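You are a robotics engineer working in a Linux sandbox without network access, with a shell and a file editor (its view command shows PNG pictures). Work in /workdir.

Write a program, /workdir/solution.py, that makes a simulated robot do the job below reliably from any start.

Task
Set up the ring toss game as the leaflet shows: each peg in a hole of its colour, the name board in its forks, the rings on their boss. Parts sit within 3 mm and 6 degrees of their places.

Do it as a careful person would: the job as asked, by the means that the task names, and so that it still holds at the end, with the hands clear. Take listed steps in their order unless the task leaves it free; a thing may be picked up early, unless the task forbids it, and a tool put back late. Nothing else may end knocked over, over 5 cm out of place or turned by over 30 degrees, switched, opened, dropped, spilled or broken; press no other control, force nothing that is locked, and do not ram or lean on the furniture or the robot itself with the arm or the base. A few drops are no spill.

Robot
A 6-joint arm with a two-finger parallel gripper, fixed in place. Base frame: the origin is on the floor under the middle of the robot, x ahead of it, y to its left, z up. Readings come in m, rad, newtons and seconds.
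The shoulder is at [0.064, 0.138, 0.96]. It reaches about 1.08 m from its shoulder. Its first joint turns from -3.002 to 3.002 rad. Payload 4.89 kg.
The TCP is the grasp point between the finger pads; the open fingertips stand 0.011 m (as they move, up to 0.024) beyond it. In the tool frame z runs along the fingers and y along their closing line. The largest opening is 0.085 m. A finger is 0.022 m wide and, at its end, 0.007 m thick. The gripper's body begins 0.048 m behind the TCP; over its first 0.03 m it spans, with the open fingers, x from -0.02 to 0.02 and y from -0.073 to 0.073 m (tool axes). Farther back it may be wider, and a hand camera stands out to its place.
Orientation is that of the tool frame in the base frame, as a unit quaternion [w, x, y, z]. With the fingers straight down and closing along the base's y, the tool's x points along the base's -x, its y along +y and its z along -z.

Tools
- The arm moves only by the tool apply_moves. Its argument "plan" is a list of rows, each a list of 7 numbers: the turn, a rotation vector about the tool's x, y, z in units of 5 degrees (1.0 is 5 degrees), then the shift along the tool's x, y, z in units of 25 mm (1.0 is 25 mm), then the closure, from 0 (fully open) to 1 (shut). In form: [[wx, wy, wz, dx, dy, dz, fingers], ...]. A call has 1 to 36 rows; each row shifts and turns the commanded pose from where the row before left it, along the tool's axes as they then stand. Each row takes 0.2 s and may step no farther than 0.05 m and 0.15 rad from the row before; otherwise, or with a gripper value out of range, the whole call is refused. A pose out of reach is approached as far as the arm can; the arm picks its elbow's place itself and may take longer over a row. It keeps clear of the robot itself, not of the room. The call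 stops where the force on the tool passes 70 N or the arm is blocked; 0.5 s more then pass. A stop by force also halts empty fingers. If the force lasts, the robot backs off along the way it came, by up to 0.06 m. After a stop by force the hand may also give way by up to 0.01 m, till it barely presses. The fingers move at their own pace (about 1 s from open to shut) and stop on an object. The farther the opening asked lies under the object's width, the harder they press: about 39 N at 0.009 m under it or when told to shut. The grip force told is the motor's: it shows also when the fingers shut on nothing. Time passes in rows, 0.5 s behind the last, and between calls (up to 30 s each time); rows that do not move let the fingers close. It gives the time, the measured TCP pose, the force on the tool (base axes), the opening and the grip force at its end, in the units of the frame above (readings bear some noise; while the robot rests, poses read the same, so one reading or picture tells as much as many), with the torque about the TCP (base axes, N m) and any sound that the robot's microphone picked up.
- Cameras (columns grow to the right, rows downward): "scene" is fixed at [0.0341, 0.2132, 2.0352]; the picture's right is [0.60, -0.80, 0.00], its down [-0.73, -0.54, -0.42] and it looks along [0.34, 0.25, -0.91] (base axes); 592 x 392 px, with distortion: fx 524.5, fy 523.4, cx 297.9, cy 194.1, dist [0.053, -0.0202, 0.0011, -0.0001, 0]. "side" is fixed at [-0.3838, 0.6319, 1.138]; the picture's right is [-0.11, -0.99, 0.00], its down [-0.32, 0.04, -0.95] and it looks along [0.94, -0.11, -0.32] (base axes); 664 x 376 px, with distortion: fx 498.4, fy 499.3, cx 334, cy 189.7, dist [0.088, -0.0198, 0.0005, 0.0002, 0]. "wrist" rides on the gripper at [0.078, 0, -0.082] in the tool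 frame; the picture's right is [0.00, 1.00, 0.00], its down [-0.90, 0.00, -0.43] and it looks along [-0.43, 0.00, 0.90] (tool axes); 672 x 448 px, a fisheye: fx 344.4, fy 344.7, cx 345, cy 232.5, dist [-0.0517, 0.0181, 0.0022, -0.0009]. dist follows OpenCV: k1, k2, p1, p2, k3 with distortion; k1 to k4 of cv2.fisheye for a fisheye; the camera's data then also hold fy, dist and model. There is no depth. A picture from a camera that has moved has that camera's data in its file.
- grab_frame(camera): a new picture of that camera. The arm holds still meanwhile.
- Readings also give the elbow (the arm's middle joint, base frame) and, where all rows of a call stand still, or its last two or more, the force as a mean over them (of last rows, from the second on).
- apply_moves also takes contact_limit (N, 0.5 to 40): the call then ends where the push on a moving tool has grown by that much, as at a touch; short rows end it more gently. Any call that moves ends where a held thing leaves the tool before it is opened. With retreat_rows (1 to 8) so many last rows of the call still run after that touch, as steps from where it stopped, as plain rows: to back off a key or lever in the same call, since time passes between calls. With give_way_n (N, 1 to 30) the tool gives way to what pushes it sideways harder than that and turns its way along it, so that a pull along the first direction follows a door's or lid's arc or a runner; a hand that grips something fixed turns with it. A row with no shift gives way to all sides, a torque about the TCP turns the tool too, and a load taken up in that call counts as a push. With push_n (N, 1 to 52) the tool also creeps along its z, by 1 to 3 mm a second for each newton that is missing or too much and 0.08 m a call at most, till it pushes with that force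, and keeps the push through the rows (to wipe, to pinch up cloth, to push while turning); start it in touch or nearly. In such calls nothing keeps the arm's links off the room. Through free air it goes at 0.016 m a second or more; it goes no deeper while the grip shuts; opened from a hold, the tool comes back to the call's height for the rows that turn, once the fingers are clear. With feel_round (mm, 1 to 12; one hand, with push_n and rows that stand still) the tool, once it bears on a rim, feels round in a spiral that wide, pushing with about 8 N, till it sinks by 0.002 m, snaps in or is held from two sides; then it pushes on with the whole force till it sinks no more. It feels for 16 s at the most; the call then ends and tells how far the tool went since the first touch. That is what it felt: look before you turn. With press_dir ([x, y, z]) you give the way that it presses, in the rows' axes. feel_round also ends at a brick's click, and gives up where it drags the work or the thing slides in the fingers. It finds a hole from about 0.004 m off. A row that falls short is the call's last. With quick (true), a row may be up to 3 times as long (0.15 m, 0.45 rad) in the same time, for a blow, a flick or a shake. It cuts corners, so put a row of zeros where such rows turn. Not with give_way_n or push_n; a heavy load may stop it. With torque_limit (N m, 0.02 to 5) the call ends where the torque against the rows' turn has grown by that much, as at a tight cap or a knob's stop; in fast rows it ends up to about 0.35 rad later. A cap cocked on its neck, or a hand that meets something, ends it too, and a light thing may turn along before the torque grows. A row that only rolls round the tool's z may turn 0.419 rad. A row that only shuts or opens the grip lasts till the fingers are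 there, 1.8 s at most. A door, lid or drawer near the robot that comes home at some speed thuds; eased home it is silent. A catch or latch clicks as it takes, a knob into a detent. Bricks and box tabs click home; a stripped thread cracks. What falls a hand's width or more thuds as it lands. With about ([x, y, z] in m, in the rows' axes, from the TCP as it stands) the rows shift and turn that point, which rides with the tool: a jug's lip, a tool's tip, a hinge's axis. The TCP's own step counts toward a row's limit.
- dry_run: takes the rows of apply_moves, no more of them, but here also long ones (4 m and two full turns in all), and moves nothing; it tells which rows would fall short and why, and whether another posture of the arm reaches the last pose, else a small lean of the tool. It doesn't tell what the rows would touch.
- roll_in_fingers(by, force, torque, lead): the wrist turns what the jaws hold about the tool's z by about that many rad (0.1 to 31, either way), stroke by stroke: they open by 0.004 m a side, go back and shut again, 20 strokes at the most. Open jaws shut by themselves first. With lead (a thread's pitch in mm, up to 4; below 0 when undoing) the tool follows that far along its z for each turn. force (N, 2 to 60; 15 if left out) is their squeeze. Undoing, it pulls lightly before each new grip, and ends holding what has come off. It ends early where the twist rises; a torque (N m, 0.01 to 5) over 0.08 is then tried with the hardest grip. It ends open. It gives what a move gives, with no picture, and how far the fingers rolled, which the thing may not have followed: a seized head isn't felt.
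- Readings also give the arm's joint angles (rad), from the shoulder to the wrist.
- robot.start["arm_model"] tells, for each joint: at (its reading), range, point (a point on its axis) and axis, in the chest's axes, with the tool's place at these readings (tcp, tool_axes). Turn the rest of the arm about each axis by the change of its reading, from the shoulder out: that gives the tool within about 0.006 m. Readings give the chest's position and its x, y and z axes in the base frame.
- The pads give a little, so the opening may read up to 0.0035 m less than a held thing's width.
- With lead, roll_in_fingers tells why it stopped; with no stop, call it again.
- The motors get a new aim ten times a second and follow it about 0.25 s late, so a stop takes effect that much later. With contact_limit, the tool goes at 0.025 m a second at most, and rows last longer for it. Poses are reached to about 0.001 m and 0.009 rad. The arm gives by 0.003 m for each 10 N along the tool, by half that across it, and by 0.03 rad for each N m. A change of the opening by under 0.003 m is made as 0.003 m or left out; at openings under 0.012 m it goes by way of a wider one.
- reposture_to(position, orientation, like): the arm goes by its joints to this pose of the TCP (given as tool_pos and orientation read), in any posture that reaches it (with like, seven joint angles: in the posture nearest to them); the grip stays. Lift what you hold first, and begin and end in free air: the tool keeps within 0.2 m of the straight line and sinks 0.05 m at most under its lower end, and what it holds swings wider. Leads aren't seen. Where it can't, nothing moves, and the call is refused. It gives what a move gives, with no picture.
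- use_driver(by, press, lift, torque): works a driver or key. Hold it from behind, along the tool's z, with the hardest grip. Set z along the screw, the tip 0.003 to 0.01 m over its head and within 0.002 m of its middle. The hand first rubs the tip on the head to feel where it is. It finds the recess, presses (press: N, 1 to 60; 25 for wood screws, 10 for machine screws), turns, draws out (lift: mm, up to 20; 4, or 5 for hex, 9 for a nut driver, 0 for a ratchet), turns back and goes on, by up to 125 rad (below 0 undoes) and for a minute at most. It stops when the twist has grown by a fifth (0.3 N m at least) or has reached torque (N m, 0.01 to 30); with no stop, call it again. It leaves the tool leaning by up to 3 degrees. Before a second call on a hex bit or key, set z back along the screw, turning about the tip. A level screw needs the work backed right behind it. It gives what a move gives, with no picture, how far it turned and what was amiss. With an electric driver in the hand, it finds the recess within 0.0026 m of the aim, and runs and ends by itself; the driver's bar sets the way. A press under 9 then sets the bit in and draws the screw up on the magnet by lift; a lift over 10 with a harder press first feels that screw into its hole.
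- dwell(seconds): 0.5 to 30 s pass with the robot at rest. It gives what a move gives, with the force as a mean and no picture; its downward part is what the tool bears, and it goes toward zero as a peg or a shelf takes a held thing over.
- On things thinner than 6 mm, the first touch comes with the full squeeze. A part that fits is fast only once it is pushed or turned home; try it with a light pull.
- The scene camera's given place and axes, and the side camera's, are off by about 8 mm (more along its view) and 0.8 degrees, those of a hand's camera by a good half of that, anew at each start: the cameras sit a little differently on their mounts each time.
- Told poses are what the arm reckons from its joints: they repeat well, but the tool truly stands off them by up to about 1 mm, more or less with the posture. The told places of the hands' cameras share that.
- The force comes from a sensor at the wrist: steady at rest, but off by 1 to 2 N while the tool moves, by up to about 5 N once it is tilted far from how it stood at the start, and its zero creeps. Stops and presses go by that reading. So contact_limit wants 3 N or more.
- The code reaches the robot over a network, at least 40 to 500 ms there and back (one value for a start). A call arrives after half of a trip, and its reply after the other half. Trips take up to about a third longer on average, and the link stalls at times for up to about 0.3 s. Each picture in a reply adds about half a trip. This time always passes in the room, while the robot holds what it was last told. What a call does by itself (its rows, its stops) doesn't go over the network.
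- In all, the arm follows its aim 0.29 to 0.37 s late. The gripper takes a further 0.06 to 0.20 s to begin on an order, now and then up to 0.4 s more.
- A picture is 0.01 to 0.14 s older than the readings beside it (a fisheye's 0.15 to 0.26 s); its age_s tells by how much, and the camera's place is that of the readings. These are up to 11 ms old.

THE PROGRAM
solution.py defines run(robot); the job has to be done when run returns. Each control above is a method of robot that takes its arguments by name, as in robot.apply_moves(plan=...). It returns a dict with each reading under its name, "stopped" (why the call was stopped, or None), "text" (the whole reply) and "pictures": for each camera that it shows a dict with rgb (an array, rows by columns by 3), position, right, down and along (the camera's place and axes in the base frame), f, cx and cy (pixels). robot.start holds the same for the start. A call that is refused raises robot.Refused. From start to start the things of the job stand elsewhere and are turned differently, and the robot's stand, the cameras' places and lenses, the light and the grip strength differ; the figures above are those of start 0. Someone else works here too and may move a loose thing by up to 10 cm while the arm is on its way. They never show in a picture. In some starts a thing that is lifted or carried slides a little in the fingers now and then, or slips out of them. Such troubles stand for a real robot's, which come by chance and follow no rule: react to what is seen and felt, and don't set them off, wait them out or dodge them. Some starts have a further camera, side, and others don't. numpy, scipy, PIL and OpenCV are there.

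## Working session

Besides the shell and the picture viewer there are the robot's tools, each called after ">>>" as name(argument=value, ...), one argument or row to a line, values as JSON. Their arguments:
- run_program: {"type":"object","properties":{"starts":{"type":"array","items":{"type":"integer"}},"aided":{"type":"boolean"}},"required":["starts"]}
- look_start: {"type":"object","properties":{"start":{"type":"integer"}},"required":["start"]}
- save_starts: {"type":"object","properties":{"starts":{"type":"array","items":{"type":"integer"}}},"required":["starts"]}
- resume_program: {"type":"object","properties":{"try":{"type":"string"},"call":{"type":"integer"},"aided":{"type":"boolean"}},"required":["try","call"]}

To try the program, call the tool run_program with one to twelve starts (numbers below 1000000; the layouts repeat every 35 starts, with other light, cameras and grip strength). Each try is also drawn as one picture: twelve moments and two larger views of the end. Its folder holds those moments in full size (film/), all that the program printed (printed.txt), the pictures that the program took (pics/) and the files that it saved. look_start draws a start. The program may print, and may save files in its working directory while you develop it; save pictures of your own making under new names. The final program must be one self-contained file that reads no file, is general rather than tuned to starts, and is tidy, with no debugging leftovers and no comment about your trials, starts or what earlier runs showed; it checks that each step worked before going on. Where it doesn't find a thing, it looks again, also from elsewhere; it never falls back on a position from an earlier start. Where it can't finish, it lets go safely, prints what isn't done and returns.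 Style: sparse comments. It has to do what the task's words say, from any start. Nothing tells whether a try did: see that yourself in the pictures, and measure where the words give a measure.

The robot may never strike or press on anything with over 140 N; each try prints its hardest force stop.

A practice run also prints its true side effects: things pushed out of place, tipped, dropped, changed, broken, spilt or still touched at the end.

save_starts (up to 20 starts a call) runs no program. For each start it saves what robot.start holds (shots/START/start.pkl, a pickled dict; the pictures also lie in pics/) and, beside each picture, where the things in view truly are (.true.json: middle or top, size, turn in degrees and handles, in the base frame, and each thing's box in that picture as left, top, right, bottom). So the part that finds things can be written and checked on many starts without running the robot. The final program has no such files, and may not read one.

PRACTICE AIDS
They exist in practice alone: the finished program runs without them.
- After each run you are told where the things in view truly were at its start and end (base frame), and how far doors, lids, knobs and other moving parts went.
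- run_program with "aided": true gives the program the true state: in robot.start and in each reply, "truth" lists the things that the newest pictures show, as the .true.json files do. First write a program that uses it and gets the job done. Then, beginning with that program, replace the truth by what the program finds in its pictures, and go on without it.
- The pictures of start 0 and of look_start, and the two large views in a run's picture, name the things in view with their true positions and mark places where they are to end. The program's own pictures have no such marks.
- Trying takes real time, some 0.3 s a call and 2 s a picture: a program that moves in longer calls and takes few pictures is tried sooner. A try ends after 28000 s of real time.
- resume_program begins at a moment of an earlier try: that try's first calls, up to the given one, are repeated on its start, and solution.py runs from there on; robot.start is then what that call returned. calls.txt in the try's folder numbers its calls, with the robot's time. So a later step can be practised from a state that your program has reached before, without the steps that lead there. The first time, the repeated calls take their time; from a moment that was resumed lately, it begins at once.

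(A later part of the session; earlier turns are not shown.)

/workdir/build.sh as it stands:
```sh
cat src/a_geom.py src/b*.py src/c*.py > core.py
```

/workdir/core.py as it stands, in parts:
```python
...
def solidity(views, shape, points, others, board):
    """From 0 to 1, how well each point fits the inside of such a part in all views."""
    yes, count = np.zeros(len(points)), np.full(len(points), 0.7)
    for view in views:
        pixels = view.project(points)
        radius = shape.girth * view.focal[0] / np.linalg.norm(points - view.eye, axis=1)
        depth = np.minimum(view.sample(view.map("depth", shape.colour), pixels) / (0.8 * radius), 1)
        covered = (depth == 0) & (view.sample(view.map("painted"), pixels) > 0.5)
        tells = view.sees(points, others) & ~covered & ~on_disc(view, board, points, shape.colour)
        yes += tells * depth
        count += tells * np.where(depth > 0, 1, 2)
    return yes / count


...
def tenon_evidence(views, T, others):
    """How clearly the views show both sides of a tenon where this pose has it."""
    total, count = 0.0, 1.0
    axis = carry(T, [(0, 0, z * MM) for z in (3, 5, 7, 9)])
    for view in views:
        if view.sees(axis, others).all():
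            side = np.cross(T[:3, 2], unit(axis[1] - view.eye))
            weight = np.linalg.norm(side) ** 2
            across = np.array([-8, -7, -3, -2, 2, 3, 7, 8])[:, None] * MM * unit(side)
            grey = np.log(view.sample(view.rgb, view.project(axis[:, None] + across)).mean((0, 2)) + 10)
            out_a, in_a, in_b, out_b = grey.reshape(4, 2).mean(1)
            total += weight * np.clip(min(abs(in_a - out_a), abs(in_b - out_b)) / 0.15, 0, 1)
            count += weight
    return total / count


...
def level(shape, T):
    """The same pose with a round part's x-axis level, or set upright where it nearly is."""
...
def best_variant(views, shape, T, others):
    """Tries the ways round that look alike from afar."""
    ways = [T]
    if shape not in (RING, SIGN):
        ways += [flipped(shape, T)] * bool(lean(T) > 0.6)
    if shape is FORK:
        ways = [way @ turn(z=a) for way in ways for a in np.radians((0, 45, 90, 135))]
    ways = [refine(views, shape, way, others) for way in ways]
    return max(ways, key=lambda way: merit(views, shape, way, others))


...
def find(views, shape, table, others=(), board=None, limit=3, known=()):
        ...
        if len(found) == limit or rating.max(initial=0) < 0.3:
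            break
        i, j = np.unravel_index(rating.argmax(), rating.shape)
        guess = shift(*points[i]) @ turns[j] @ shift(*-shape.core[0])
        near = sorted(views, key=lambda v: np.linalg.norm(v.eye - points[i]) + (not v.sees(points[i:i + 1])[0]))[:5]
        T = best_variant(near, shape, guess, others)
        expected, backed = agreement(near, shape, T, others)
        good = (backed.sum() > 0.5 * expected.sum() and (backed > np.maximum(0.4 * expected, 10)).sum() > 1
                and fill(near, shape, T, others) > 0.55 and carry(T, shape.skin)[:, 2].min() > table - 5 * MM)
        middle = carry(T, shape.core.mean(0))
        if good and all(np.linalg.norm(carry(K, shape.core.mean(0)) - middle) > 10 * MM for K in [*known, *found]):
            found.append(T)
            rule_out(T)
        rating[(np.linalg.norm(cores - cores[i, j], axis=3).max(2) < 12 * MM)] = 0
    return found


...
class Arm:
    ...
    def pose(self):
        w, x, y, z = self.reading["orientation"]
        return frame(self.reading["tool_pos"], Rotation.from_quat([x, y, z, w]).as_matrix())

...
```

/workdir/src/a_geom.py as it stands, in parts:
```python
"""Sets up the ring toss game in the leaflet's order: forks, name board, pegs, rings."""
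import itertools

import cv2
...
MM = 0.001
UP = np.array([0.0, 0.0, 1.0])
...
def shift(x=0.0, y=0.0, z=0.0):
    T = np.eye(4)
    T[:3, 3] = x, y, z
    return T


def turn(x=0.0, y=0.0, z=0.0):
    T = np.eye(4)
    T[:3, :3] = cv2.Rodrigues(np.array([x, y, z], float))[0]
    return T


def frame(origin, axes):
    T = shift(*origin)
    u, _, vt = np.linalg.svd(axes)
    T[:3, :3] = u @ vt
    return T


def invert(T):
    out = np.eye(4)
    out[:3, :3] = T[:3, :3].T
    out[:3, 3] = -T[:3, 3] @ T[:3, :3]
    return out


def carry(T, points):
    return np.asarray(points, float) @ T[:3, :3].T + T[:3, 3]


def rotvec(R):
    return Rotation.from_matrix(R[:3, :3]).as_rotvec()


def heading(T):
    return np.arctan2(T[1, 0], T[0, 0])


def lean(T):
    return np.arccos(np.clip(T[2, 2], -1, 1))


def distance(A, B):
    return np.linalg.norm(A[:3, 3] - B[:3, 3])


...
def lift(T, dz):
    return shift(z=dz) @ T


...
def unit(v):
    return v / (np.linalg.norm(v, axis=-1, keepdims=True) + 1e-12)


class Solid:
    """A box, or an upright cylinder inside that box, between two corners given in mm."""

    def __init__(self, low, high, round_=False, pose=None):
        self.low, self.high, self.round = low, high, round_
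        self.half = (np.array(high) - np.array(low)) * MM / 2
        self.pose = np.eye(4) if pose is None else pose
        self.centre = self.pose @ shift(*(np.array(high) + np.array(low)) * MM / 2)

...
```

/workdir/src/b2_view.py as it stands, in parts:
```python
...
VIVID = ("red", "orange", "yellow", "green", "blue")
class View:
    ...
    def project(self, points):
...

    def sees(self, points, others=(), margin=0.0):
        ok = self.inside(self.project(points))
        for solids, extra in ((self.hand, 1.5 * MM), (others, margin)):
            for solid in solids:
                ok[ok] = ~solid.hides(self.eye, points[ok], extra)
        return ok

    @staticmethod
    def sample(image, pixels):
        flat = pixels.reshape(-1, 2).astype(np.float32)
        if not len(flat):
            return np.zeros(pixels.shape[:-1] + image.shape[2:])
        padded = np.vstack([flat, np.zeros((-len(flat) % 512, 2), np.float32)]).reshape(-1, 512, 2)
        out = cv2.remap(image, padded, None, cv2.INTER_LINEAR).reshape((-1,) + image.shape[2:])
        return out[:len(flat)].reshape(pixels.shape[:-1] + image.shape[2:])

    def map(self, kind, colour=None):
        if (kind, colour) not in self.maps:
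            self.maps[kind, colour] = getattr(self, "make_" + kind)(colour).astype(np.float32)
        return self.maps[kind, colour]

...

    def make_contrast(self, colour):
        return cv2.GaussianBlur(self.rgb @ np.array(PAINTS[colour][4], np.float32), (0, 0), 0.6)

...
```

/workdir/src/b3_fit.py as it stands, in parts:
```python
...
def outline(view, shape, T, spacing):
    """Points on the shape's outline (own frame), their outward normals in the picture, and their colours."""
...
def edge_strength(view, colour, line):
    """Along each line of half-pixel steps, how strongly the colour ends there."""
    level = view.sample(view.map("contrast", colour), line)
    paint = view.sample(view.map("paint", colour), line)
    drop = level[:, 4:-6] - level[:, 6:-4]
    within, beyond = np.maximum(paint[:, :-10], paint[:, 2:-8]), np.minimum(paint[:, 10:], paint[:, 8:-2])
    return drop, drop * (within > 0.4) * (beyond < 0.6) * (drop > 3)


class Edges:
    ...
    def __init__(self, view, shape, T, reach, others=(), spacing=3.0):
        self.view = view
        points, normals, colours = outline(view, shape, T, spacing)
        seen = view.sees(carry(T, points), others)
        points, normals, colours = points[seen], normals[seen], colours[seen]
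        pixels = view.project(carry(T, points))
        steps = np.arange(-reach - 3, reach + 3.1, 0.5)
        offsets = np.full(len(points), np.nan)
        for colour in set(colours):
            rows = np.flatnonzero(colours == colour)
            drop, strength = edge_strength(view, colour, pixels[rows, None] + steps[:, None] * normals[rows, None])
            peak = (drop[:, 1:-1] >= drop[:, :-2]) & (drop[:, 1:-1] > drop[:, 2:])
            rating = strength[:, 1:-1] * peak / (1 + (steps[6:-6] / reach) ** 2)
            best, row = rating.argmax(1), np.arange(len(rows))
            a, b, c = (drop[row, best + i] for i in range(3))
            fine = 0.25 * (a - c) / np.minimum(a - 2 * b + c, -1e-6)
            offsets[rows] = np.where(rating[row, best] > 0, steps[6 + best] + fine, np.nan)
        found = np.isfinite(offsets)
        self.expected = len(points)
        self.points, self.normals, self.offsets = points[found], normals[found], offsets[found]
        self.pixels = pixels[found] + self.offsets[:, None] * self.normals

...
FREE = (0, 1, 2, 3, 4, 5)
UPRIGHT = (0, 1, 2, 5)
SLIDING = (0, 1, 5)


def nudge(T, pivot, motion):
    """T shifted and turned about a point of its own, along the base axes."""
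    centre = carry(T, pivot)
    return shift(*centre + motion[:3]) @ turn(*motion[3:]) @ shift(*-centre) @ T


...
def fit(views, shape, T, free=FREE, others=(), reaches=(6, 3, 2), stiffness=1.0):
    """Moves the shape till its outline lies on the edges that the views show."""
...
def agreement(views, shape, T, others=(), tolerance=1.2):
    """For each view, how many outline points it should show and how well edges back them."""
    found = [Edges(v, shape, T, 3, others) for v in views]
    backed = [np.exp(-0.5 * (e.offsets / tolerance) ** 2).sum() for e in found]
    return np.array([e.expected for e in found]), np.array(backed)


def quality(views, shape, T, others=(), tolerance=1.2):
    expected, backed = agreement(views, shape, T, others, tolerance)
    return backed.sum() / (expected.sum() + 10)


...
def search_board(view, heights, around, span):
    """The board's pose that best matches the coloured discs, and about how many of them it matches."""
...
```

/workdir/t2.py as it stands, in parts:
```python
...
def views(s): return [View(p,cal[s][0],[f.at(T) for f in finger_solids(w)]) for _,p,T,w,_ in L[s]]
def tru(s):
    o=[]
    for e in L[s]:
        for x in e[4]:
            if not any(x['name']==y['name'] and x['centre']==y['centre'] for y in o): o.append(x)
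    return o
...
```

View /workdir/v/a.png

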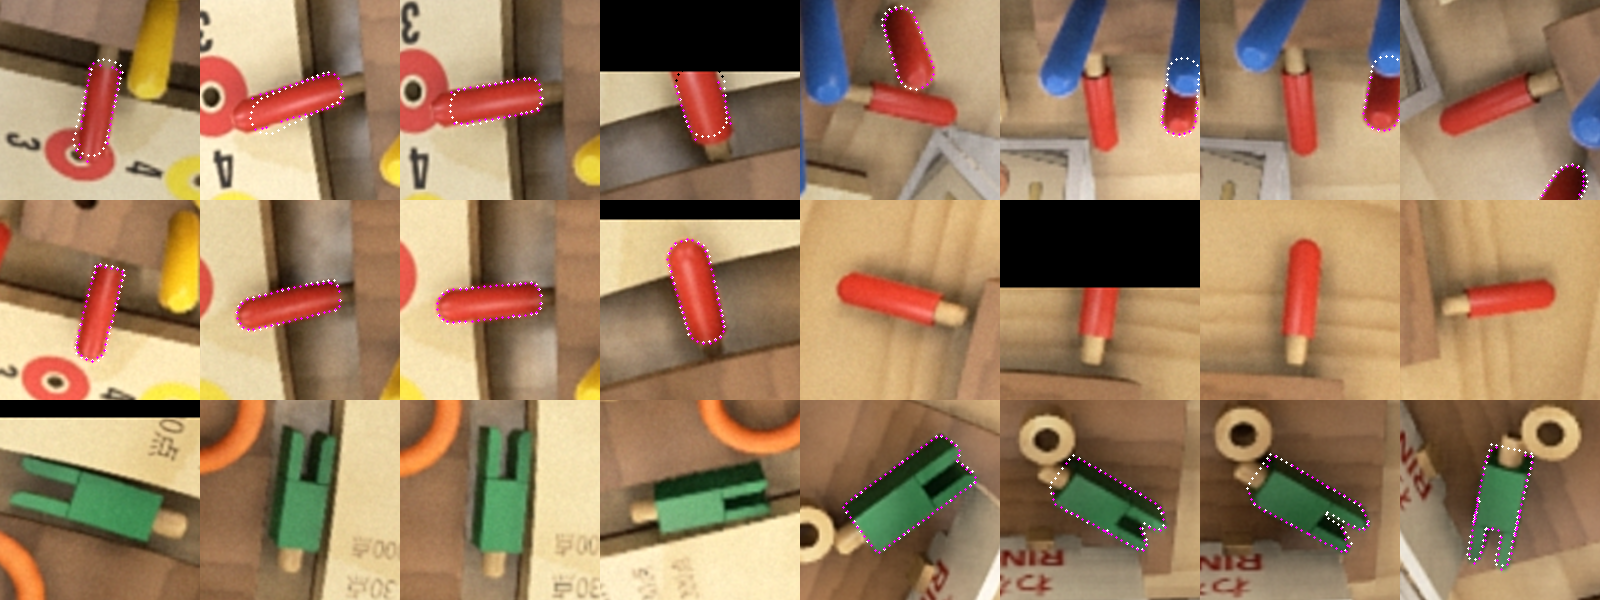

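```bash
cd /workdir; mkdir -p old; cp src/* old/; python3 - <<'E'
s=open('src/a_geom.py').read()
a=s.index("class Solid:")
s=s[:a].replace("import itertools\n","import copy\nimport functools\nimport itertools\n")+'''def wrap(angle, period=2 * np.pi):
    return (angle + period / 2) % period - period / 2


def between(A, B, step, angle):
    """Evenly spaced poses from just after A up to B."""
    spin = rotvec(invert(A) @ B)
    count = int(max(distance(A, B) / step, np.linalg.norm(spin) / angle)) + 1
    return [shift(*(B - A)[:3, 3] * t) @ A @ turn(*spin * t) for t in np.arange(1, count + 1) / count]


class Solid:
    """A box, or an upright cylinder inside that box, between two corners given in mm."""

    def __init__(self, low, high, round_=False, colour=None):
        self.round, self.colour = round_, colour
        self.half = (np.array(high) - low) * MM / 2
        self.radius = np.linalg.norm(self.half)
        self.centre = shift(*(np.array(high) + low) * MM / 2)

    def at(self, T):
        moved = copy.copy(self)
        moved.centre = T @ self.centre
        return moved

    def local(self, points):
        return (points - self.centre[:3, 3]) @ self.centre[:3, :3]

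    def gap(self, points):
        q = np.abs(self.local(points))
        if self.round:
            q = np.stack([np.hypot(q[:, 0], q[:, 1]), q[:, 2]], 1) - self.half[1:]
        else:
            q = q - self.half
        return np.linalg.norm(np.maximum(q, 0), axis=1) + np.minimum(q.max(1), 0)

    def entry(self, origins, rays, margin=0.0):
        """How far each ray runs till it enters the solid."""
        o, d, half = self.local(origins), rays @ self.centre[:3, :3] + 1e-12, np.maximum(self.half + margin, 1e-4)
        a, b = (-half - o) / d, (half - o) / d
        enter, leave = np.minimum(a, b).max(-1), np.maximum(a, b).min(-1)
        if self.round:
            o, d = o[..., :2], d[..., :2]
            middle = -(o * d).sum(-1) / (d * d).sum(-1)
            spare = half[0] ** 2 - ((o + middle[..., None] * d) ** 2).sum(-1)
            chord = np.sign(spare) * np.sqrt(np.abs(spare) / (d * d).sum(-1))
            enter, leave = np.maximum(enter, middle - chord), np.minimum(leave, middle + chord)
        return np.where((enter < leave) & (leave > 0), enter, np.inf)

    def corners(self):
        return carry(self.centre, self.half * list(itertools.product((-1, 1), repeat=3)))

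    def surface(self, step):
        grid = np.meshgrid(*[np.linspace(-1, 1, int(np.ceil(2 * h / step)) + 1) for h in self.half])
        q = np.stack(grid, -1).reshape(-1, 3)
        q = q[np.abs(q).max(1) > 0.999]
        if self.round:
            q[:, :2] = unit(q[:, :2]) * np.abs(q[:, :2]).max(1, keepdims=True)
        return carry(self.centre, q * self.half)

    def border(self, inset):
        """Points round the top face, that far inside its edge."""
        t, one = np.linspace(-0.85, 0.85, 7), np.ones(7)
        sides = np.vstack([np.c_[t, one], np.c_[t, -one], np.c_[one, t], np.c_[-one, t]])
        xy = sides * self.half[:2] - np.fix(sides) * np.minimum(inset, self.half[:2])
        return carry(self.centre, np.c_[xy, np.full(len(xy), self.half[2])])


def gaps(points, solids, far=0.04):
    """How near the points come to each solid, counted up to far."""
    low, high = points.min(0) - far, points.max(0) + far
    out = np.full(len(solids), far)
    for i, solid in enumerate(solids):
        middle, reach = solid.centre[:3, 3], np.abs(solid.centre[:3, :3]) @ solid.half
        if (middle + reach > low).all() and (middle - reach < high).all():
            out[i] = min(far, solid.gap(points).min())
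    return out


'''
open('src/a_geom.py','w').write(s)
E
cat > src/b1_model.py <<'E'
# ---------------------------------------------------------------- the game's parts (mm)

TENON = 14 * MM
BOARD_TOP = 24 * MM
HOLES = [(("yellow", "blue", "red")[(col - row) % 3], -110 + 75 * col, 62 - 72 * row)
         for row in range(3) for col in range(3)]
BOSS = (118, -80)
SLOT_FLOOR = 50


def circle(radius, z=0.0, x=0.0, y=0.0, count=24):
    a = np.arange(count) * 2 * np.pi / count
    return np.c_[x + radius * np.cos(a), y + radius * np.sin(a), np.full(count, z)] * MM


def cylinder(radius, low, high, x=0, y=0, colour=None):
    return Solid((x - radius, y - radius, low), (x + radius, y + radius, high), True, colour)


def poses(points):
    return [shift(*np.array(point) * MM) for point in points]


class Shape:
    """A kind of thing: solids for collisions, coloured convex pieces for its outline, and for a part
    points along its core, half its thickness and its places on the board."""

    def __init__(self, name, solids, pieces, core=(), girth=0.0, places=(), length=0.0):
        self.name, self.solids, self.pieces = name, solids, pieces
        self.colour = pieces[0][0]
        self.core, self.girth, self.length = np.array(core, float) * MM, girth * MM, length * MM
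        self.places = poses(places)
        self.skin = np.vstack([s.surface(4 * MM if len(core) else 0.05) for s in solids])

    def at(self, T):
        return [s.at(T) for s in self.solids]


def peg_shape(colour, length):
    body = np.vstack([circle(8, 14), circle(8, length - 5), circle(7, length - 2), circle(4.8, length)])
    core = [(0, 0, z) for z in ((14 + length) / 2, *np.linspace(20, length - 7, 4))]
    return Shape(colour + " peg", [cylinder(8, 14, length, colour=colour), cylinder(5, 0, 14)], [(colour, body)],
                 core, 8, [(x, y, 10) for c, x, y in HOLES if c == colour], length)


def fork_shape():
    stem = Solid((-10, -11, 14), (10, 11, SLOT_FLOOR))
    prongs = [Solid((-10, y, SLOT_FLOOR - 1), (10, y + 6.5, 75)) for y in (-11, 4.5)]
    return Shape("fork", [Solid((-10, -11, 14), (10, 11, 75), colour="green"), cylinder(5, 0, 14)],
                 [("green", s.corners()) for s in [stem, *prongs]],
                 [(0, 0, z) for z in (40, 21, 30, 50, 58)], 10, [(-115, 112, 10), (45, 112, 10)], 75)


def sign_shape():
    solids = [Solid((-100, -4, 12), (100, 4, 60)), Solid((-69, -4, 0), (69, 4, 13))]
    top_edge = solids[0].corners()[1::2]
    return Shape("name board", solids, [("white", top_edge)],
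                 [(x, 0, 60) for x in (0, -90, -45, 45, 90)], 4, [(-35, 112, 48)])


def ring_shape():
    body = np.vstack([circle(29.5 + 6 * np.cos(a), 6 + 6 * np.sin(a), count=40) for a in np.linspace(-1.2, 1.2, 7)])
    return Shape("ring", [cylinder(35, 0, 12, colour="orange")], [("orange", body)],
                 circle(29.5, 6, count=10) / MM, 6, [(*BOSS, z) for z in (24, 36, 48)])


def slab_shape(name, colour, slab, *others):
    return Shape(name, [slab, *others], [(colour, slab.corners())])


PEGS = {colour: peg_shape(colour, length) for colour, length in (("blue", 94), ("yellow", 79), ("red", 64))}
FORK, SIGN, RING = fork_shape(), sign_shape(), ring_shape()
STEPS = [FORK, SIGN, *PEGS.values(), RING]

BOARD = Shape("board",
              [Solid((-160, -135, 0), (160, 135, 24)), cylinder(21, 24, 60, *BOSS), cylinder(15, 60, 68, *BOSS),
               *[cylinder(21, 23, 24, x, y, colour) for colour, x, y in HOLES]],
              [(colour, circle(21, 24, x, y, 40)) for colour, x, y in HOLES])
RACK = slab_shape("rack", "brown", Solid((-80, -80, 0), (80, 80, 22)))
RACK_HOLES = poses(itertools.product((-50, 0, 50), (-50, 0, 50), [8]))
TRAY = slab_shape("tray", "brown", Solid((-123, -113, 0), (123, 110, 8)),
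                  *[cylinder(13, 8, 22, x) for x in (-50, 50)],
                  *[Solid((x - 9, 63, 8), (x + 9, 87, 18)) for x in (-45, 45)])
CLIPS = shift(0, 75 * MM, 8 * MM)
LEAFLET = slab_shape("leaflet", "white", Solid((-210, 0, -1), (210, 297, 0)).at(turn(x=np.pi / 3)),
                     Solid((-210, 0, 0), (210, 180, 1)))
BEHIND_BOARD = shift(y=183 * MM)
TABLE = Solid((-900, -500, -60), (900, 700, 0))


# ---------------------------------------------------------------- the hand (tool frame)

LENS = np.array([0.078, 0.0, -0.082])
PAD_MIDDLE = 5 * MM
HAND_BODY = [Solid((-20, -73, -90), (20, 73, -48)), cylinder(42, -190, -62), Solid((35, -22, -125), (104, 22, -66))]


def finger_reach(opening):
    """How far the fingertips stand beyond the TCP."""
    return np.sqrt(0.057 ** 2 - (opening / 2 - 0.005) ** 2) - 0.0325


def finger_solids(opening):
    h, tip = opening / 2 / MM, finger_reach(opening) / MM
    one = [((-11, h, tip - 10), (11, h + 7.5, tip)), ((-11, h, tip - 38), (11, h + 11.5, tip - 10)),
           ((-18, h, -50), (18, h + 34, tip - 38)), ((-14, h, -62), (14, max(h + 33, 52), -36))]
    return [Solid(low, high).at(turn(z=a)) for low, high in one for a in (0, np.pi)]


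@functools.cache
def hand_skin(opening):
    solids = finger_solids(opening) + HAND_BODY
    steps = [4, 4, 6, 6] + [10] * 4 + [12] * 3
    return np.vstack([solid.surface(step * MM) for solid, step in zip(solids, steps)])


E
python3 - <<'E'
s=open('/workdir/src/b2_view.py').read()
a=s.index("    def sees("); b=s.index("    @staticmethod")
s=s[:a]+'''    def sees(self, points, others=(), colour=None):
        """Whether each point is in plain view, and not seen against something else of its colour."""
        ok = self.inside(self.project(points))
        depths = np.linalg.norm(points - self.eye, axis=1)
        rays = (points - self.eye) / depths[:, None]
        for solids, margin in ((self.hand, 1.5 * MM), (others, -0.5 * MM)):
            for solid in solids:
                middle = solid.centre[:3, 3] - self.eye
                near = ok & (middle @ middle - (rays @ middle) ** 2 < (solid.radius + 3 * MM) ** 2)
                if near.any():
                    alike = colour is not None and solid.colour == colour
                    entry = solid.entry(self.eye, rays[near], 1.5 * MM if alike else margin)
                    ok[near] = np.isinf(entry) if alike else entry > depths[near]
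        return ok

'''+s[b:]
open('/workdir/src/b2_view.py','w').write(s)
s=open('/workdir/src/b3_fit.py').read()
s=s.replace("""    return drop, drop * (within > 0.4) * (beyond < 0.6) * (drop > 3)""","""    return drop, drop * (within > 0.4) * ((beyond < 0.6) | (colour not in VIVID)) * (drop > 3)""")
s=s.replace("""        seen = view.sees(carry(T, points), others)
""","""        seen = view.sees(carry(T, points), others, None if shape is BOARD else shape.colour)
""")
s=s.replace("""SLIDING = (0, 1, 5)
""","""SLIDING = (0, 1, 5)
BETWEEN_PADS = (0, 2, 4)
""")
open('/workdir/src/b3_fit.py','w').write(s)
E
cat > src/b4_find.py <<'E'
# ---------------------------------------------------------------- finding the rack, tray, leaflet and name board

def hunt(views, face, colour, guess, spread, others=()):
    """The pose near the guess at which the face's border best parts this colour from what lies round it."""
    random = np.random.default_rng(0)
    inner = np.vstack([face.border(d * MM) for d in (3, 9)])
    outer = np.vstack([face.border(-d * MM) for d in (6, 16)])

    def rate(motions):
        turns = Rotation.from_rotvec(motions[:, 3:]).as_matrix() @ guess[:3, :3]
        inside, outside = (np.einsum("nij,pj->npi", turns, p) + (guess[:3, 3] + motions[:, :3])[:, None]
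                           for p in (inner, outer))
        total, count = np.zeros(len(motions)), np.full(len(motions), 0.5 * len(inner) * len(views))
        for view in views:
            a, b = view.project(inside), view.project(outside)
            seen = view.sees(inside.reshape(-1, 3), others).reshape(a.shape[:2]) & view.inside(b)
            seen &= view.sample(view.map("painted"), b) < 0.5
            step = view.sample(view.map("contrast", colour), a) - view.sample(view.map("contrast", colour), b)
            total += (seen * np.clip(step / 15, 0, 1) * view.sample(view.map("paint", colour), a)).sum(1)
            count += seen.sum(1)
        return total / count

    spread = np.array(spread, float)
    motions = random.uniform(-1, 1, (2000, 6)) * spread
    for scale in (0.1, 0.06, 0.035, 0.02, 0.01):
        best = motions[np.argsort(-rate(motions))[:25]]
        motions = np.vstack([best, np.repeat(best, 12, 0) + random.normal(size=(300, 6)) * spread * scale])
    return nudge(guess, np.zeros(3), motions[rate(motions).argmax()])


# ---------------------------------------------------------------- finding pegs, forks and rings

def solidity(views, shape, points, others):
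    """From 0 to 1, how well each point fits the inside of such a part in all views."""
    yes, count = np.zeros(len(points)), np.full(len(points), 0.7)
    for view in views:
        pixels = view.project(points)
        radius = shape.girth * view.focal[0] / np.linalg.norm(points - view.eye, axis=1)
        depth = np.minimum(view.sample(view.map("depth", shape.colour), pixels) / (0.8 * radius), 1)
        covered = (depth == 0) & (view.sample(view.map("painted"), pixels) > 0.5)
        tells = view.sees(points, others, shape.colour) & ~covered
        yes += tells * depth
        count += tells * np.where(depth > 0, 1, 2)
    return yes / count


def seeds(views, shape, table, others):
    """Points that may lie inside a part of this shape."""
    points = [np.zeros((0, 3))]
    heights = table + np.arange(shape.girth, 0.1, 3 * MM)
    for view in views:
        depth = view.map("depth", shape.colour)
        v, u = np.nonzero((depth > 2) & (depth >= cv2.dilate(depth, np.ones((3, 3))) - 0.6))
        if len(u):
            rays = view.rays(np.c_[u, v][::len(u) // 1200 + 1])
            rays = rays[rays[:, 2] < -0.35]
            points.append((view.eye + rays * ((heights[:, None] - view.eye[2]) / rays[:, 2])[..., None]).reshape(-1, 3))
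    points = np.vstack(points)
    points = points[np.unique(np.rint(points / (3 * MM)), axis=0, return_index=True)[1]]
    rating = solidity(views, shape, points, others)
    order = np.argsort(-rating)[:2000]
    return points[order[rating[order] > 0.4]]


def attitudes(shape):
    around = np.radians(np.arange(0, 360, 15))
    if shape is RING:
        return [turn(z=a) @ turn(x=x, y=y) for a in around for x, y in ((0, 0), (0.35, 0), (-0.35, 0), (0, 0.35))]
    return [np.eye(4)] + [turn(z=a) @ turn(y=np.radians(t)) for t in (20, 40, 55, 72, 90) for a in around]


def guesses(views, shape, table, others):
    """Rough poses of parts that the views show and the others don't explain, the likeliest first."""
    points, turns = seeds(views, shape, table, others), attitudes(shape)
    if not len(points):
        return
    cores = points[:, None, None] + [carry(R, shape.core - shape.core[0]) for R in turns]
    keys = np.rint(cores.reshape(-1, 3) / (2 * MM)).astype(np.int64) @ (1, 1 << 20, 1 << 40)
    cells, index = np.unique(keys, return_index=True, return_inverse=True)[1:]
    values = solidity(views, shape, cores.reshape(-1, 3)[cells], others)[index].reshape(cores.shape[:3])
    rating = (2 * values.mean(2) + values.min(2)) / 3 * (cores[..., 2].min(2) > table + 2 * MM)
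    while rating.max() > 0.25:
        i, j = np.unravel_index(rating.argmax(), rating.shape)
        T = shift(*points[i]) @ turns[j] @ shift(*-shape.core[0])
        yield T
        rating[(shape.solids[0].at(T).gap(cores.reshape(-1, 3)).reshape(values.shape) < 3 * MM).all(2)] = 0


def tenon_evidence(views, T, others):
    """How clearly the views show both sides of a tenon where this pose has it."""
    total, count = 0.0, 1.0
    axis = carry(T, [(0, 0, z * MM) for z in (3, 5, 7, 9)])
    for view in views:
        if view.sees(axis, others).all():
            side = np.cross(T[:3, 2], unit(axis[1] - view.eye))
            weight = np.linalg.norm(side) ** 2
            across = np.array([-8, -7, -3, -2, 2, 3, 7, 8])[:, None] * MM * unit(side)
            grey = np.log(view.sample(view.rgb, view.project(axis[:, None] + across)).mean((0, 2)) + 10)
            out_a, in_a, in_b, out_b = grey.reshape(4, 2).mean(1)
            total += weight * np.clip(min(abs(in_a - out_a), abs(in_b - out_b)) / 0.15, 0, 1)
            count += weight
    return total / count


def slot_evidence(views, T, others):
    """How much the fork's slot differs from the faces beside it."""
    faces = [((s, 0, 0), [(10 * s, 0, z) for z in (57, 62, 67)], [(10 * s, 0, z) for z in (35, 40, 45)])
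             for s in (1, -1)]
    faces.append(((0, 0, 1), [(x, 0, 75) for x in (-3, 0, 3)], [(0, y, 75) for y in (-8.5, 8.5)]))
    total, count = 0.0, 1.0
    for view, (normal, slot, face) in itertools.product(views, faces):
        slot, face = carry(T, np.array(slot) * MM), carry(T, np.array(face) * MM)
        facing = unit(view.eye - slot[1]) @ T[:3, :3] @ normal
        if facing > 0.25 and view.sees(np.vstack([slot, face]), others).all():
            inner, outer = (view.sample(view.rgb, view.project(p))[:, 1].mean() + 5 for p in (slot, face))
            total += facing * np.clip(abs(np.log(outer / inner)) / 0.4, 0, 1)
            count += facing
    return total / count


def merit(views, shape, T, others):
    value = quality(views, shape, T, others, 0.6)
    if shape is FORK:
        value += 0.15 * slot_evidence(views, T, others)
    if shape.length:
        value += 0.2 * (tenon_evidence(views, T, others) if lean(T) > 0.5 else 0.5) + 0.1 * T[2, 2]
    return value


def flipped(shape, T):
    return T @ shift(z=TENON + shape.length) @ turn(x=np.pi)


def squared(shape, T):
    """The pose set upright or lying level where it nearly is; a round part's y-axis is made level."""
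    pivot, axis = shape.core.mean(0) * (0, 0, 1), T[:3, 2]
    if lean(T) < 0.09:
        return shift(*carry(T, pivot)) @ turn(z=heading(T)) @ shift(*-pivot)
    flat = abs(axis[2]) < 0.12
    axis = unit(axis * (1, 1, not flat))
    y = unit(np.cross(UP, axis))
    out = frame(carry(T, pivot), np.c_[np.cross(y, axis), y, axis]) @ shift(*-pivot)
    if shape in (FORK, SIGN):
        roll = heading(invert(out) @ T)
        out = out @ turn(z=roll - wrap(roll, np.pi / 2) * (flat or abs(wrap(roll, np.pi / 2)) < 0.15))
    return out


def refine(views, shape, T, others):
    for reaches in ((6, 3), (3,)):
        T = squared(shape, fit(views, shape, T, FREE, others, reaches))
    return fit(views, shape, T, UPRIGHT, others, (2,))


def best_variant(views, shape, T, others):
    """Tries the ways round that look alike from afar."""
    ways = [T]
    if shape.length and lean(T) > 0.5:
        ways.append(flipped(shape, T))
    if shape is FORK:
        ways = [way @ turn(z=a) for way in ways for a in np.arange(0, np.pi, np.pi / (2 if lean(T) > 0.5 else 4))]
    ways = [refine(views, shape, way, others) for way in ways]
    return max(ways, key=lambda way: merit(views, shape, way, others))


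def fill(views, shape, T, others):
    """How many looks at the part's core show its colour, and how many don't."""
    points = carry(T, shape.core)
    values = np.concatenate([v.sample(v.map("paint", shape.colour), v.project(points[v.sees(points, others, shape.colour)]))
                             for v in views])
    return values.sum(), len(values) - values.sum()


def backed_by(views, shape, T, others):
    expected, backed = agreement(views, shape, T, others)
    yes, no = fill(views, shape, T, others)
    showing = (backed > np.maximum(0.35 * expected, 8)).sum()
    return backed.sum() > 0.5 * expected.sum() and showing >= min(2, len(views)) and yes >= 1.5 * no


E
cat > src/b5_world.py <<'E'
# ---------------------------------------------------------------- what is where

class Thing:
    def __init__(self, shape, pose):
        self.shape, self.pose = shape, pose

    @property
    def middle(self):
        return carry(self.pose, self.shape.solids[0].centre[:3, 3])


class World:
    def __init__(self, board):
        self.fixtures = {BOARD: board, LEAFLET: board @ BEHIND_BOARD}
        self.located = set()
        self.parts = []

    @property
    def board(self):
        return self.fixtures[BOARD]

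    @property
    def table(self):
        return self.board[2, 3]

    def solids(self, *skip):
        things = [part for part in self.parts if part not in skip]
        things += [Thing(shape, pose) for shape, pose in self.fixtures.items() if shape not in skip]
        return [TABLE.at(self.board)] + [solid for thing in things for solid in thing.shape.at(thing.pose)]

    def sits_at(self, part, place):
        error = invert(self.board @ place) @ part.pose
        turned = part.shape in (FORK, SIGN) and abs(wrap(heading(error), np.pi)) > 0.12
        return np.hypot(*error[:2, 3]) < 5 * MM and abs(error[2, 3]) < 5 * MM and lean(error) < 0.1 and not turned

    def placed(self, part):
        return any(self.sits_at(part, place) for place in part.shape.places)

    def of(self, shape):
        return [part for part in self.parts if part.shape is shape]

    def vacancies(self, shape):
        return [self.board @ place for place in shape.places
                if not any(self.sits_at(part, place) for part in self.of(shape))]

    def settled(self, shape, T, others):
        """The pose raised or lowered a little onto what is under it; None where it floats or sinks in."""
        skin = carry(T, shape.skin[np.hypot(*shape.skin[:, :2].T) > 24 * MM] if shape is RING else shape.skin)
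        subsets = [skin[shape.skin[:, 2] > TENON - MM]] * bool(shape.length and lean(T) < 0.1) + [skin]
        for points in subsets:
            down = np.tile(-UP, (len(points), 1))
            drops = np.min([solid.entry(points + 6 * MM * UP, down, -0.0) for solid in others], 0) - 6 * MM
            drop = drops[drops > -5 * MM].min(initial=1)
            if abs(drop) < 5 * MM and np.mean(drops < -5 * MM) < 0.2:
                return lift(T, -drop)
        return None

    def move_board(self, pose):
        motion = pose @ invert(self.board)
        for part in [part for part in self.parts if self.placed(part)]:
            part.pose = motion @ part.pose
        self.fixtures[BOARD] = pose

    def track_board(self, views):
        """Follows the board; tells whether it had been moved."""
        others = self.solids(BOARD) + BOARD.at(self.board)[1:3]
        expected, backed = agreement(views, BOARD, self.board, others, 2.5)
        if expected.sum() < 100:
            return False
        moved, T = backed.sum() < 0.3 * expected.sum(), self.board
        if moved:
            score, T = max((search_board(v, [self.table], T[:2, 3], 0.35) for v in views), key=lambda found: found[0])
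            if score < 1.5:
                return False
            T, others = fit(views, BOARD, T, SLIDING, (), (12, 6), 0.01), ()
        T = fit(views, BOARD, T, SLIDING, others, (4, 2), 30)
        if quality(views, BOARD, T, others) < 0.4:
            return False
        self.move_board(T)
        return moved

    def track_fixture(self, shape, views, spot):
        others = self.solids(shape)[1:]
        if shape in self.located:
            expected, backed = agreement(views, shape, self.fixtures[shape], others, 2.5)
            if expected.sum() < 150 * len(views) or backed.sum() > 0.3 * expected.sum():
                return
        guess = self.fixtures.get(shape, shift(*spot[:2], self.table) @ turn(z=heading(self.board)))
        T = hunt(views, shape.solids[0], shape.colour, guess, (0.13, 0.13, 0, 0, 0, 0.35))
        T = fit(views, shape, T, SLIDING, others, (8, 4, 2))
        expected, backed = agreement(views, shape, T, others, 2.5)
        if backed.sum() > 0.5 * expected.sum() + 60:
            self.fixtures[shape] = T
            self.located.add(shape)

    def find_sign(self, views):
        others = self.solids()
        for base, place in ((BOARD, SIGN.places[0]), (TRAY, CLIPS)):
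            if base in self.fixtures:
                guess = self.fixtures[base] @ place
                if views_of(views, carry(guess, SIGN.core[0])):
                    T = hunt(views, SIGN.solids[0], "white", guess, (0.02, 0.02, 0.005, 0, 0, 0.08))
                    T = fit(views, SIGN, T, UPRIGHT, others, (6, 3, 2))
                    if backed_by(views, SIGN, T, others):
                        return T
        return None

    def find_part(self, views, shape):
        others, found = self.solids(), []
        for guess in itertools.islice(guesses(views, shape, self.table, others), 6):
            near = views_of(views, carry(guess, shape.core[0]))
            if len(near) < 2:
                continue
            T = best_variant(near, shape, guess, others)
            if backed_by(near, shape, T, others) and (resting := self.settled(shape, T, others)) is not None:
                found.append((quality(near, shape, T, others), resting))
                if found[-1][0] > 0.75:
                    break
        return max(found, key=lambda entry: entry[0])[1] if found else None

    def update(self, views, spot):
        """Brings in line with the views what they show."""
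        self.track_board(views)
        for shape in (RACK, TRAY, LEAFLET):
            self.track_fixture(shape, views, spot)
        for part in list(self.parts):
            yes, no = fill(views_of(views, part.middle) or views[:1], part.shape, part.pose, self.solids(part))
            if no > max(yes, 3):
                self.parts.remove(part)
        for shape in STEPS:
            while len(self.of(shape)) < len(shape.places):
                T = self.find_sign(views) if shape is SIGN else self.find_part(views, shape)
                if T is None:
                    break
                self.parts.append(Thing(shape, T))


def views_of(views, point):
    return [v for v in views if np.linalg.norm(v.eye - point) < 0.45 and v.sees(point[None])[0]]


E
sh build.sh
cat > t8.py <<'E'
from t2 import *; from viz import *
rows=[]
for s in ([int(a) for a in sys.argv[1:]] or L):
    V=views(s); B=cal[s][1]; TT=tru(s); W=World(B); t=time.time()
    for vs,x in ((V[:6],0),(V[6:10],-0.28),(V[10:],0.3)): W.update(vs,carry(B,(x,0.04,0)))
    print('start',s,'%.0fs'%(time.time()-t),'board moved',(W.board-B)[:3,3]*1000,[(k.name,k in W.located,carry(invert(B),T[:3,3])[:2]*1000,round(np.degrees(heading(T)),1)) for k,T in W.fixtures.items() if k is not BOARD])
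    for sh in STEPS:
        o=''
        for p in W.of(sh):
            T=p.pose; c=carry(T,[0,0,(sh.length or (0.012 if sh is RING else 0.06))/2]); x=min([x for x in TT if sh.name in x['name']],key=lambda x:np.linalg.norm(c-x['centre']))
            o+=' %s t%d/%d'%((c-x['centre'])*1000,round(np.degrees(lean(T))),x['tilt'])
            if sh in (FORK,SIGN) and not x['tilt']: o+=' yaw%.1f'%np.degrees(wrap(heading(T)-np.radians(x['yaw']),np.pi))
            if sh is RACK: pass
        print('  ',sh.name[:4],o)
    if RACK in W.fixtures: print('   rack pegs',np.array([carry(invert(W.fixtures[RACK]),p.pose[:3,3])[:2]*1000 for p in W.of(PEGS['yellow'])]).tolist().__repr__()[:0],[np.round(carry(invert(W.fixtures[RACK]),p.pose[:3,3])[:2]*1000,1).tolist() for p in W.of(PEGS['yellow'])],'tray',[np.round(carry(invert(W.fixtures[TRAY]),p.pose[:3,3])[:2]*1000,1).tolist() for p in W.of(RING)+W.of(SIGN)] if TRAY in W.fixtures else '')
    row=[]
    for v in (V[7],V[8],V[11]):
        im=np.clip(v.rgb[...,::-1],0,255).astype(np.uint8).copy()
        for th in W.parts+[Thing(k,T) for k,T in W.fixtures.items()]:
            p,n,_=outline(v,th.shape,th.pose,4)
            for uv in v.project(carry(th.pose,p)): cv2.circle(im,(int(round(uv[0])),int(round(uv[1]))),1,(255,0,255),-1)
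        row.append(im[:330])
    rows.append(np.hstack(row))
cv2.imwrite('v/a.png',cv2.resize(np.vstack(rows),None,fx=0.8,fy=0.8,interpolation=cv2.INTER_AREA))
E
time python3 t8.py
```

```text
Traceback (most recent call last):
  File "/workdir/t8.py", line 5, in <module>
    for vs,x in ((V[:6],0),(V[6:10],-0.28),(V[10:],0.3)): W.update(vs,carry(B,(x,0.04,0)))
                                                          ~~~~~~~~^^^^^^^^^^^^^^^^^^^^^^^^
  File "/workdir/core.py", line 865, in update
    T = self.find_sign(views) if shape is SIGN else self.find_part(views, shape)
                                                    ~~~~~~~~~~~~~~^^^^^^^^^^^^^^
  File "/workdir/core.py", line 848, in find_part
    if backed_by(near, shape, T, others) and (resting := self.settled(shape, T, others)) is not None:
                                                         ~~~~~~~~~~~~^^^^^^^^^^^^^^^^^^
  File "/workdir/core.py", line 782, in settled
    subsets = [skin[shape.skin[:, 2] > TENON - MM]] * bool(shape.length and lean(T) < 0.1) + [skin]
               ~~~~^^^^^^^^^^^^^^^^^^^^^^^^^^^^^^^
IndexError: boolean index did not match indexed array along axis 0; size of axis is 528 but size of corresponding boolean axis is 866

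real	0m12.531s
user	0m14.057s
sys	0m0.782s
```

```bash
cd /workdir; python3 - <<'E'
s=open('src/b1_model.py').read()
s=s.replace('''    return Shape("ring", [cylinder(35, 0, 12, colour="orange")], [("orange", body)],
                 circle(29.5, 6, count=10) / MM, 6, [(*BOSS, z) for z in (24, 36, 48)])
''','''    shape = Shape("ring", [cylinder(35, 0, 12, colour="orange")], [("orange", body)],
                  circle(29.5, 6, count=10) / MM, 6, [(*BOSS, z) for z in (24, 36, 48)])
    shape.skin = np.vstack([circle(29.5 + 6 * np.cos(a), 6 + 6 * np.sin(a), count=40) for a in np.arange(8) * np.pi / 4])
    return shape
''')
open('src/b1_model.py','w').write(s)
s=open('src/b5_world.py').read()
s=s.replace("carry(T, shape.skin[np.hypot(*shape.skin[:, :2].T) > 24 * MM] if shape is RING else shape.skin)","carry(T, shape.skin)").replace(", down, -0.0)",", down)")
open('src/b5_world.py','w').write(s)
E
sh build.sh; time python3 t8.py
```

```text
start 1 32s board moved [0.1 1.1 0. ] [('leaflet', True, array([  1.2, 173.7]), np.float64(-45.3)), ('rack', True, array([-120.8,   17.2]), np.float64(-45.1)), ('tray', True, array([315.8,  32. ]), np.float64(-45.3))]
   fork  [ 0.7 -0.2  0.6] t0/0 yaw-1.3 [ 0.  -0.7 -0.4] t0/0 yaw1.5
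   name  [ 0.5 -0.6  0.3] t0/0 yaw-0.2
   blue 
   yell 
   red   [-0.2  0.6  0.5] t0/0 [-0.2  0.5  0.1] t0/0
   ring  [ 0.1 -0.3  0.1] t0/0 [-0.3  0.4  0.1] t0/0 [0.1 0.2 0.1] t0/0
   rack pegs  [] tray [[82.1, -70.8], [-0.8, -70.9], [-83.7, -71.2], [-0.9, 76.7]]
start 21 30s board moved [0.4 1.3 0. ] [('leaflet', True, array([  6.2, 160.9]), np.float64(-45.3)), ('rack', True, array([-109.2,   11. ]), np.float64(-45.2)), ('tray', True, array([325. ,  23.9]), np.float64(-45.2))]
   fork  [0.7 0.1 1.1] t0/0 yaw-0.1 [ 0.7 -0.5  0.1] t0/0 yaw2.0
   name  [ 0.7 -0.5  0.5] t0/0 yaw-0.1
   blue 
   yell 
   red   [0.3 0.8 4.6] t53/54 [1.1 1.6 0.9] t5/0 [6.1 7.2 4.4] t101/90
   ring  [ 0.8 -0.6  0.6] t0/0 [0.2 0.3 0.6] t0/0 [ 0.4 -0.5  0.6] t0/0
   rack pegs  [] tray [[1.3, -71.2], [-81.8, -71.4], [84.4, -71.1], [1.2, 76.6]]
start 27 35s board moved [-0.3  0.2  0. ] [('leaflet', True, array([-74., 200.]), np.float64(-41.9)), ('rack', True, array([-281.7,   39.6]), np.float64(-45.7)), ('tray', True, array([315.1,  38.5]), np.float64(-45.1))]
   fork  [0.8 0.1 0.3] t90/90 [ 0.9  0.5 -0.2] t0/0 yaw2.6
   name  [ 0.5  0.1 -0.7] t0/0 yaw-0.1
   blue  [1.  0.5 0.3] t0/0 [1.1 0.3 0.3] t0/0 [0.9 0.6 0.3] t0/0
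   yell  [ 0.2  0.8 -0.2] t0/0 [ 0.2  0.3 -0.2] t0/0 [ 0.2  0.5 -0.2] t0/0
   red   [0.1 0.7 0.3] t0/0 [-0.6  1.5  1.9] t52/53 [1.2 1.  0.3] t90/90
   ring  [0.7 0.4 0.3] t0/0 [0.8 0.2 0.3] t0/0 [0.5 0.6 0.3] t0/0
   rack pegs  [[49.9, 0.3], [-50.1, 0.3], [-0.1, 0.3]] tray [[0.6, -70.9], [-81.9, -71.9], [83.7, -70.7], [0.3, 77.2]]
start 31 27s board moved [-1.   0.3  0. ] [('leaflet', True, array([-13.7, 183. ]), np.float64(-44.8)), ('rack', True, array([-278. ,   21.4]), np.float64(-45.0)), ('tray', True, array([314.5,  65.7]), np.float64(-45.0))]
   fork  [-3.1 12.7 -1. ] t97/90 [-0.5  0.1  0.1] t0/0 yaw1.6
   name  [ 0.2  1.  -0.5] t0/0 yaw0.0
   blue  [-0.5  0.4  0.6] t0/0 [ 0.  -0.3  0.6] t0/0 [-0.4  0.   0.6] t0/0
   yell  [0.1 0.  0.1] t0/0 [-0.3  0.4  0.1] t0/0 [-0.7 -0.4  0.1] t0/0
   red   [-1.   0.2  1.8] t47/48 [-1.3  0.4  1.2] t43/44 [-0.5  0.3  0.6] t0/0
   ring  [-0.4 -0.4  0.6] t0/0 [-0.3  0.3  0.6] t0/0 [-0.3 -0.1  0.6] t0/0
   rack pegs  [[50.0, 0.3], [-0.1, 0.2], [-50.0, 0.1]] tray [[1.0, -71.0], [-82.0, -71.2], [84.4, -70.8], [0.6, 77.4]]
start 34 33s board moved [-1.1  0.1  0. ] [('leaflet', True, array([ -5.4, 228.4]), np.float64(-44.7)), ('rack', True, array([-294.1,   73.4]), np.float64(-45.5)), ('tray', True, array([320.7, 106.1]), np.float64(-44.9))]
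   fork  [ 1.5 14.   2.4] t64/90 [ 0.6 -0.8 -0.6] t0/0 yaw1.3
   name  [-0.6 -1.1 -0. ] t0/0 yaw0.1
   blue  [ 1.1 -0.6 -0.1] t0/0 [ 0.9  0.2 -0.1] t0/0 [ 1.1 -0.3 -0.1] t0/0
   yell  [ 0.3 -0.5 -0.6] t0/0 [ 0.2  0.1 -0.6] t0/0 [ 0.3 -0.7 -0.6] t0/0
   red   [ 0.6 -0.4 -0.1] t0/0 [ 0.5 -0.1 -0.1] t0/0 [ 7.5  5.2 -0.1] t90/90
   ring  [-0.3 -0.7 -0.1] t0/0 [-0.4 -0.4 -0.1] t0/0 [ 0.5 -1.1 -0.1] t0/0
   rack pegs  [[50.0, 0.2], [-50.1, 0.3], [0.0, 0.2]] tray [[-81.6, -71.0], [1.6, -71.0], [84.8, -71.0], [1.5, 76.2]]
start 8 38s board moved [0.2 2.2 0. ] [('leaflet', True, array([-70. , 200.5]), np.float64(-44.9)), ('rack', True, array([-284.7,   32.9]), np.float64(-45.3)), ('tray', True, array([309.1,  73.1]), np.float64(-45.4))]
   fork  [-0.7 -0.2 -1.1] t0/0 yaw1.5 [-0.2  0.3 -0.1] t0/0 yaw-0.1
   name  [-0.8  0.2 -0.9] t0/0 yaw-0.3
   blue  [-0.3 -0.4 -0.6] t0/0 [-0.2 -1.1 -0.6] t0/0 [ 0.4  0.2 -0.6] t0/0
   yell  [-1.9  6.6 -8.9] t7/0 [-0.7 -0.1 -1.1] t0/0 [ 0.  -0.6 -1.1] t0/0
   red   [ 0.   1.  -0.6] t0/0 [ 0.1 -0.1 -0.6] t0/0 [-1.2 -1.2 -0.6] t90/90
   ring  [-1.   0.2 -0.6] t0/0 [-1.4  0.2 -0.6] t0/0 [-0.5  1.1 -0.6] t0/0
   rack pegs  [[-60.4, 6.0], [49.8, 0.8], [-0.3, 0.7]] tray [[-0.8, -70.8], [82.4, -70.5], [-83.8, -71.0], [-0.9, 77.1]]
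real	3m15.882s
user	3m44.380s
sys	0m5.152s
```

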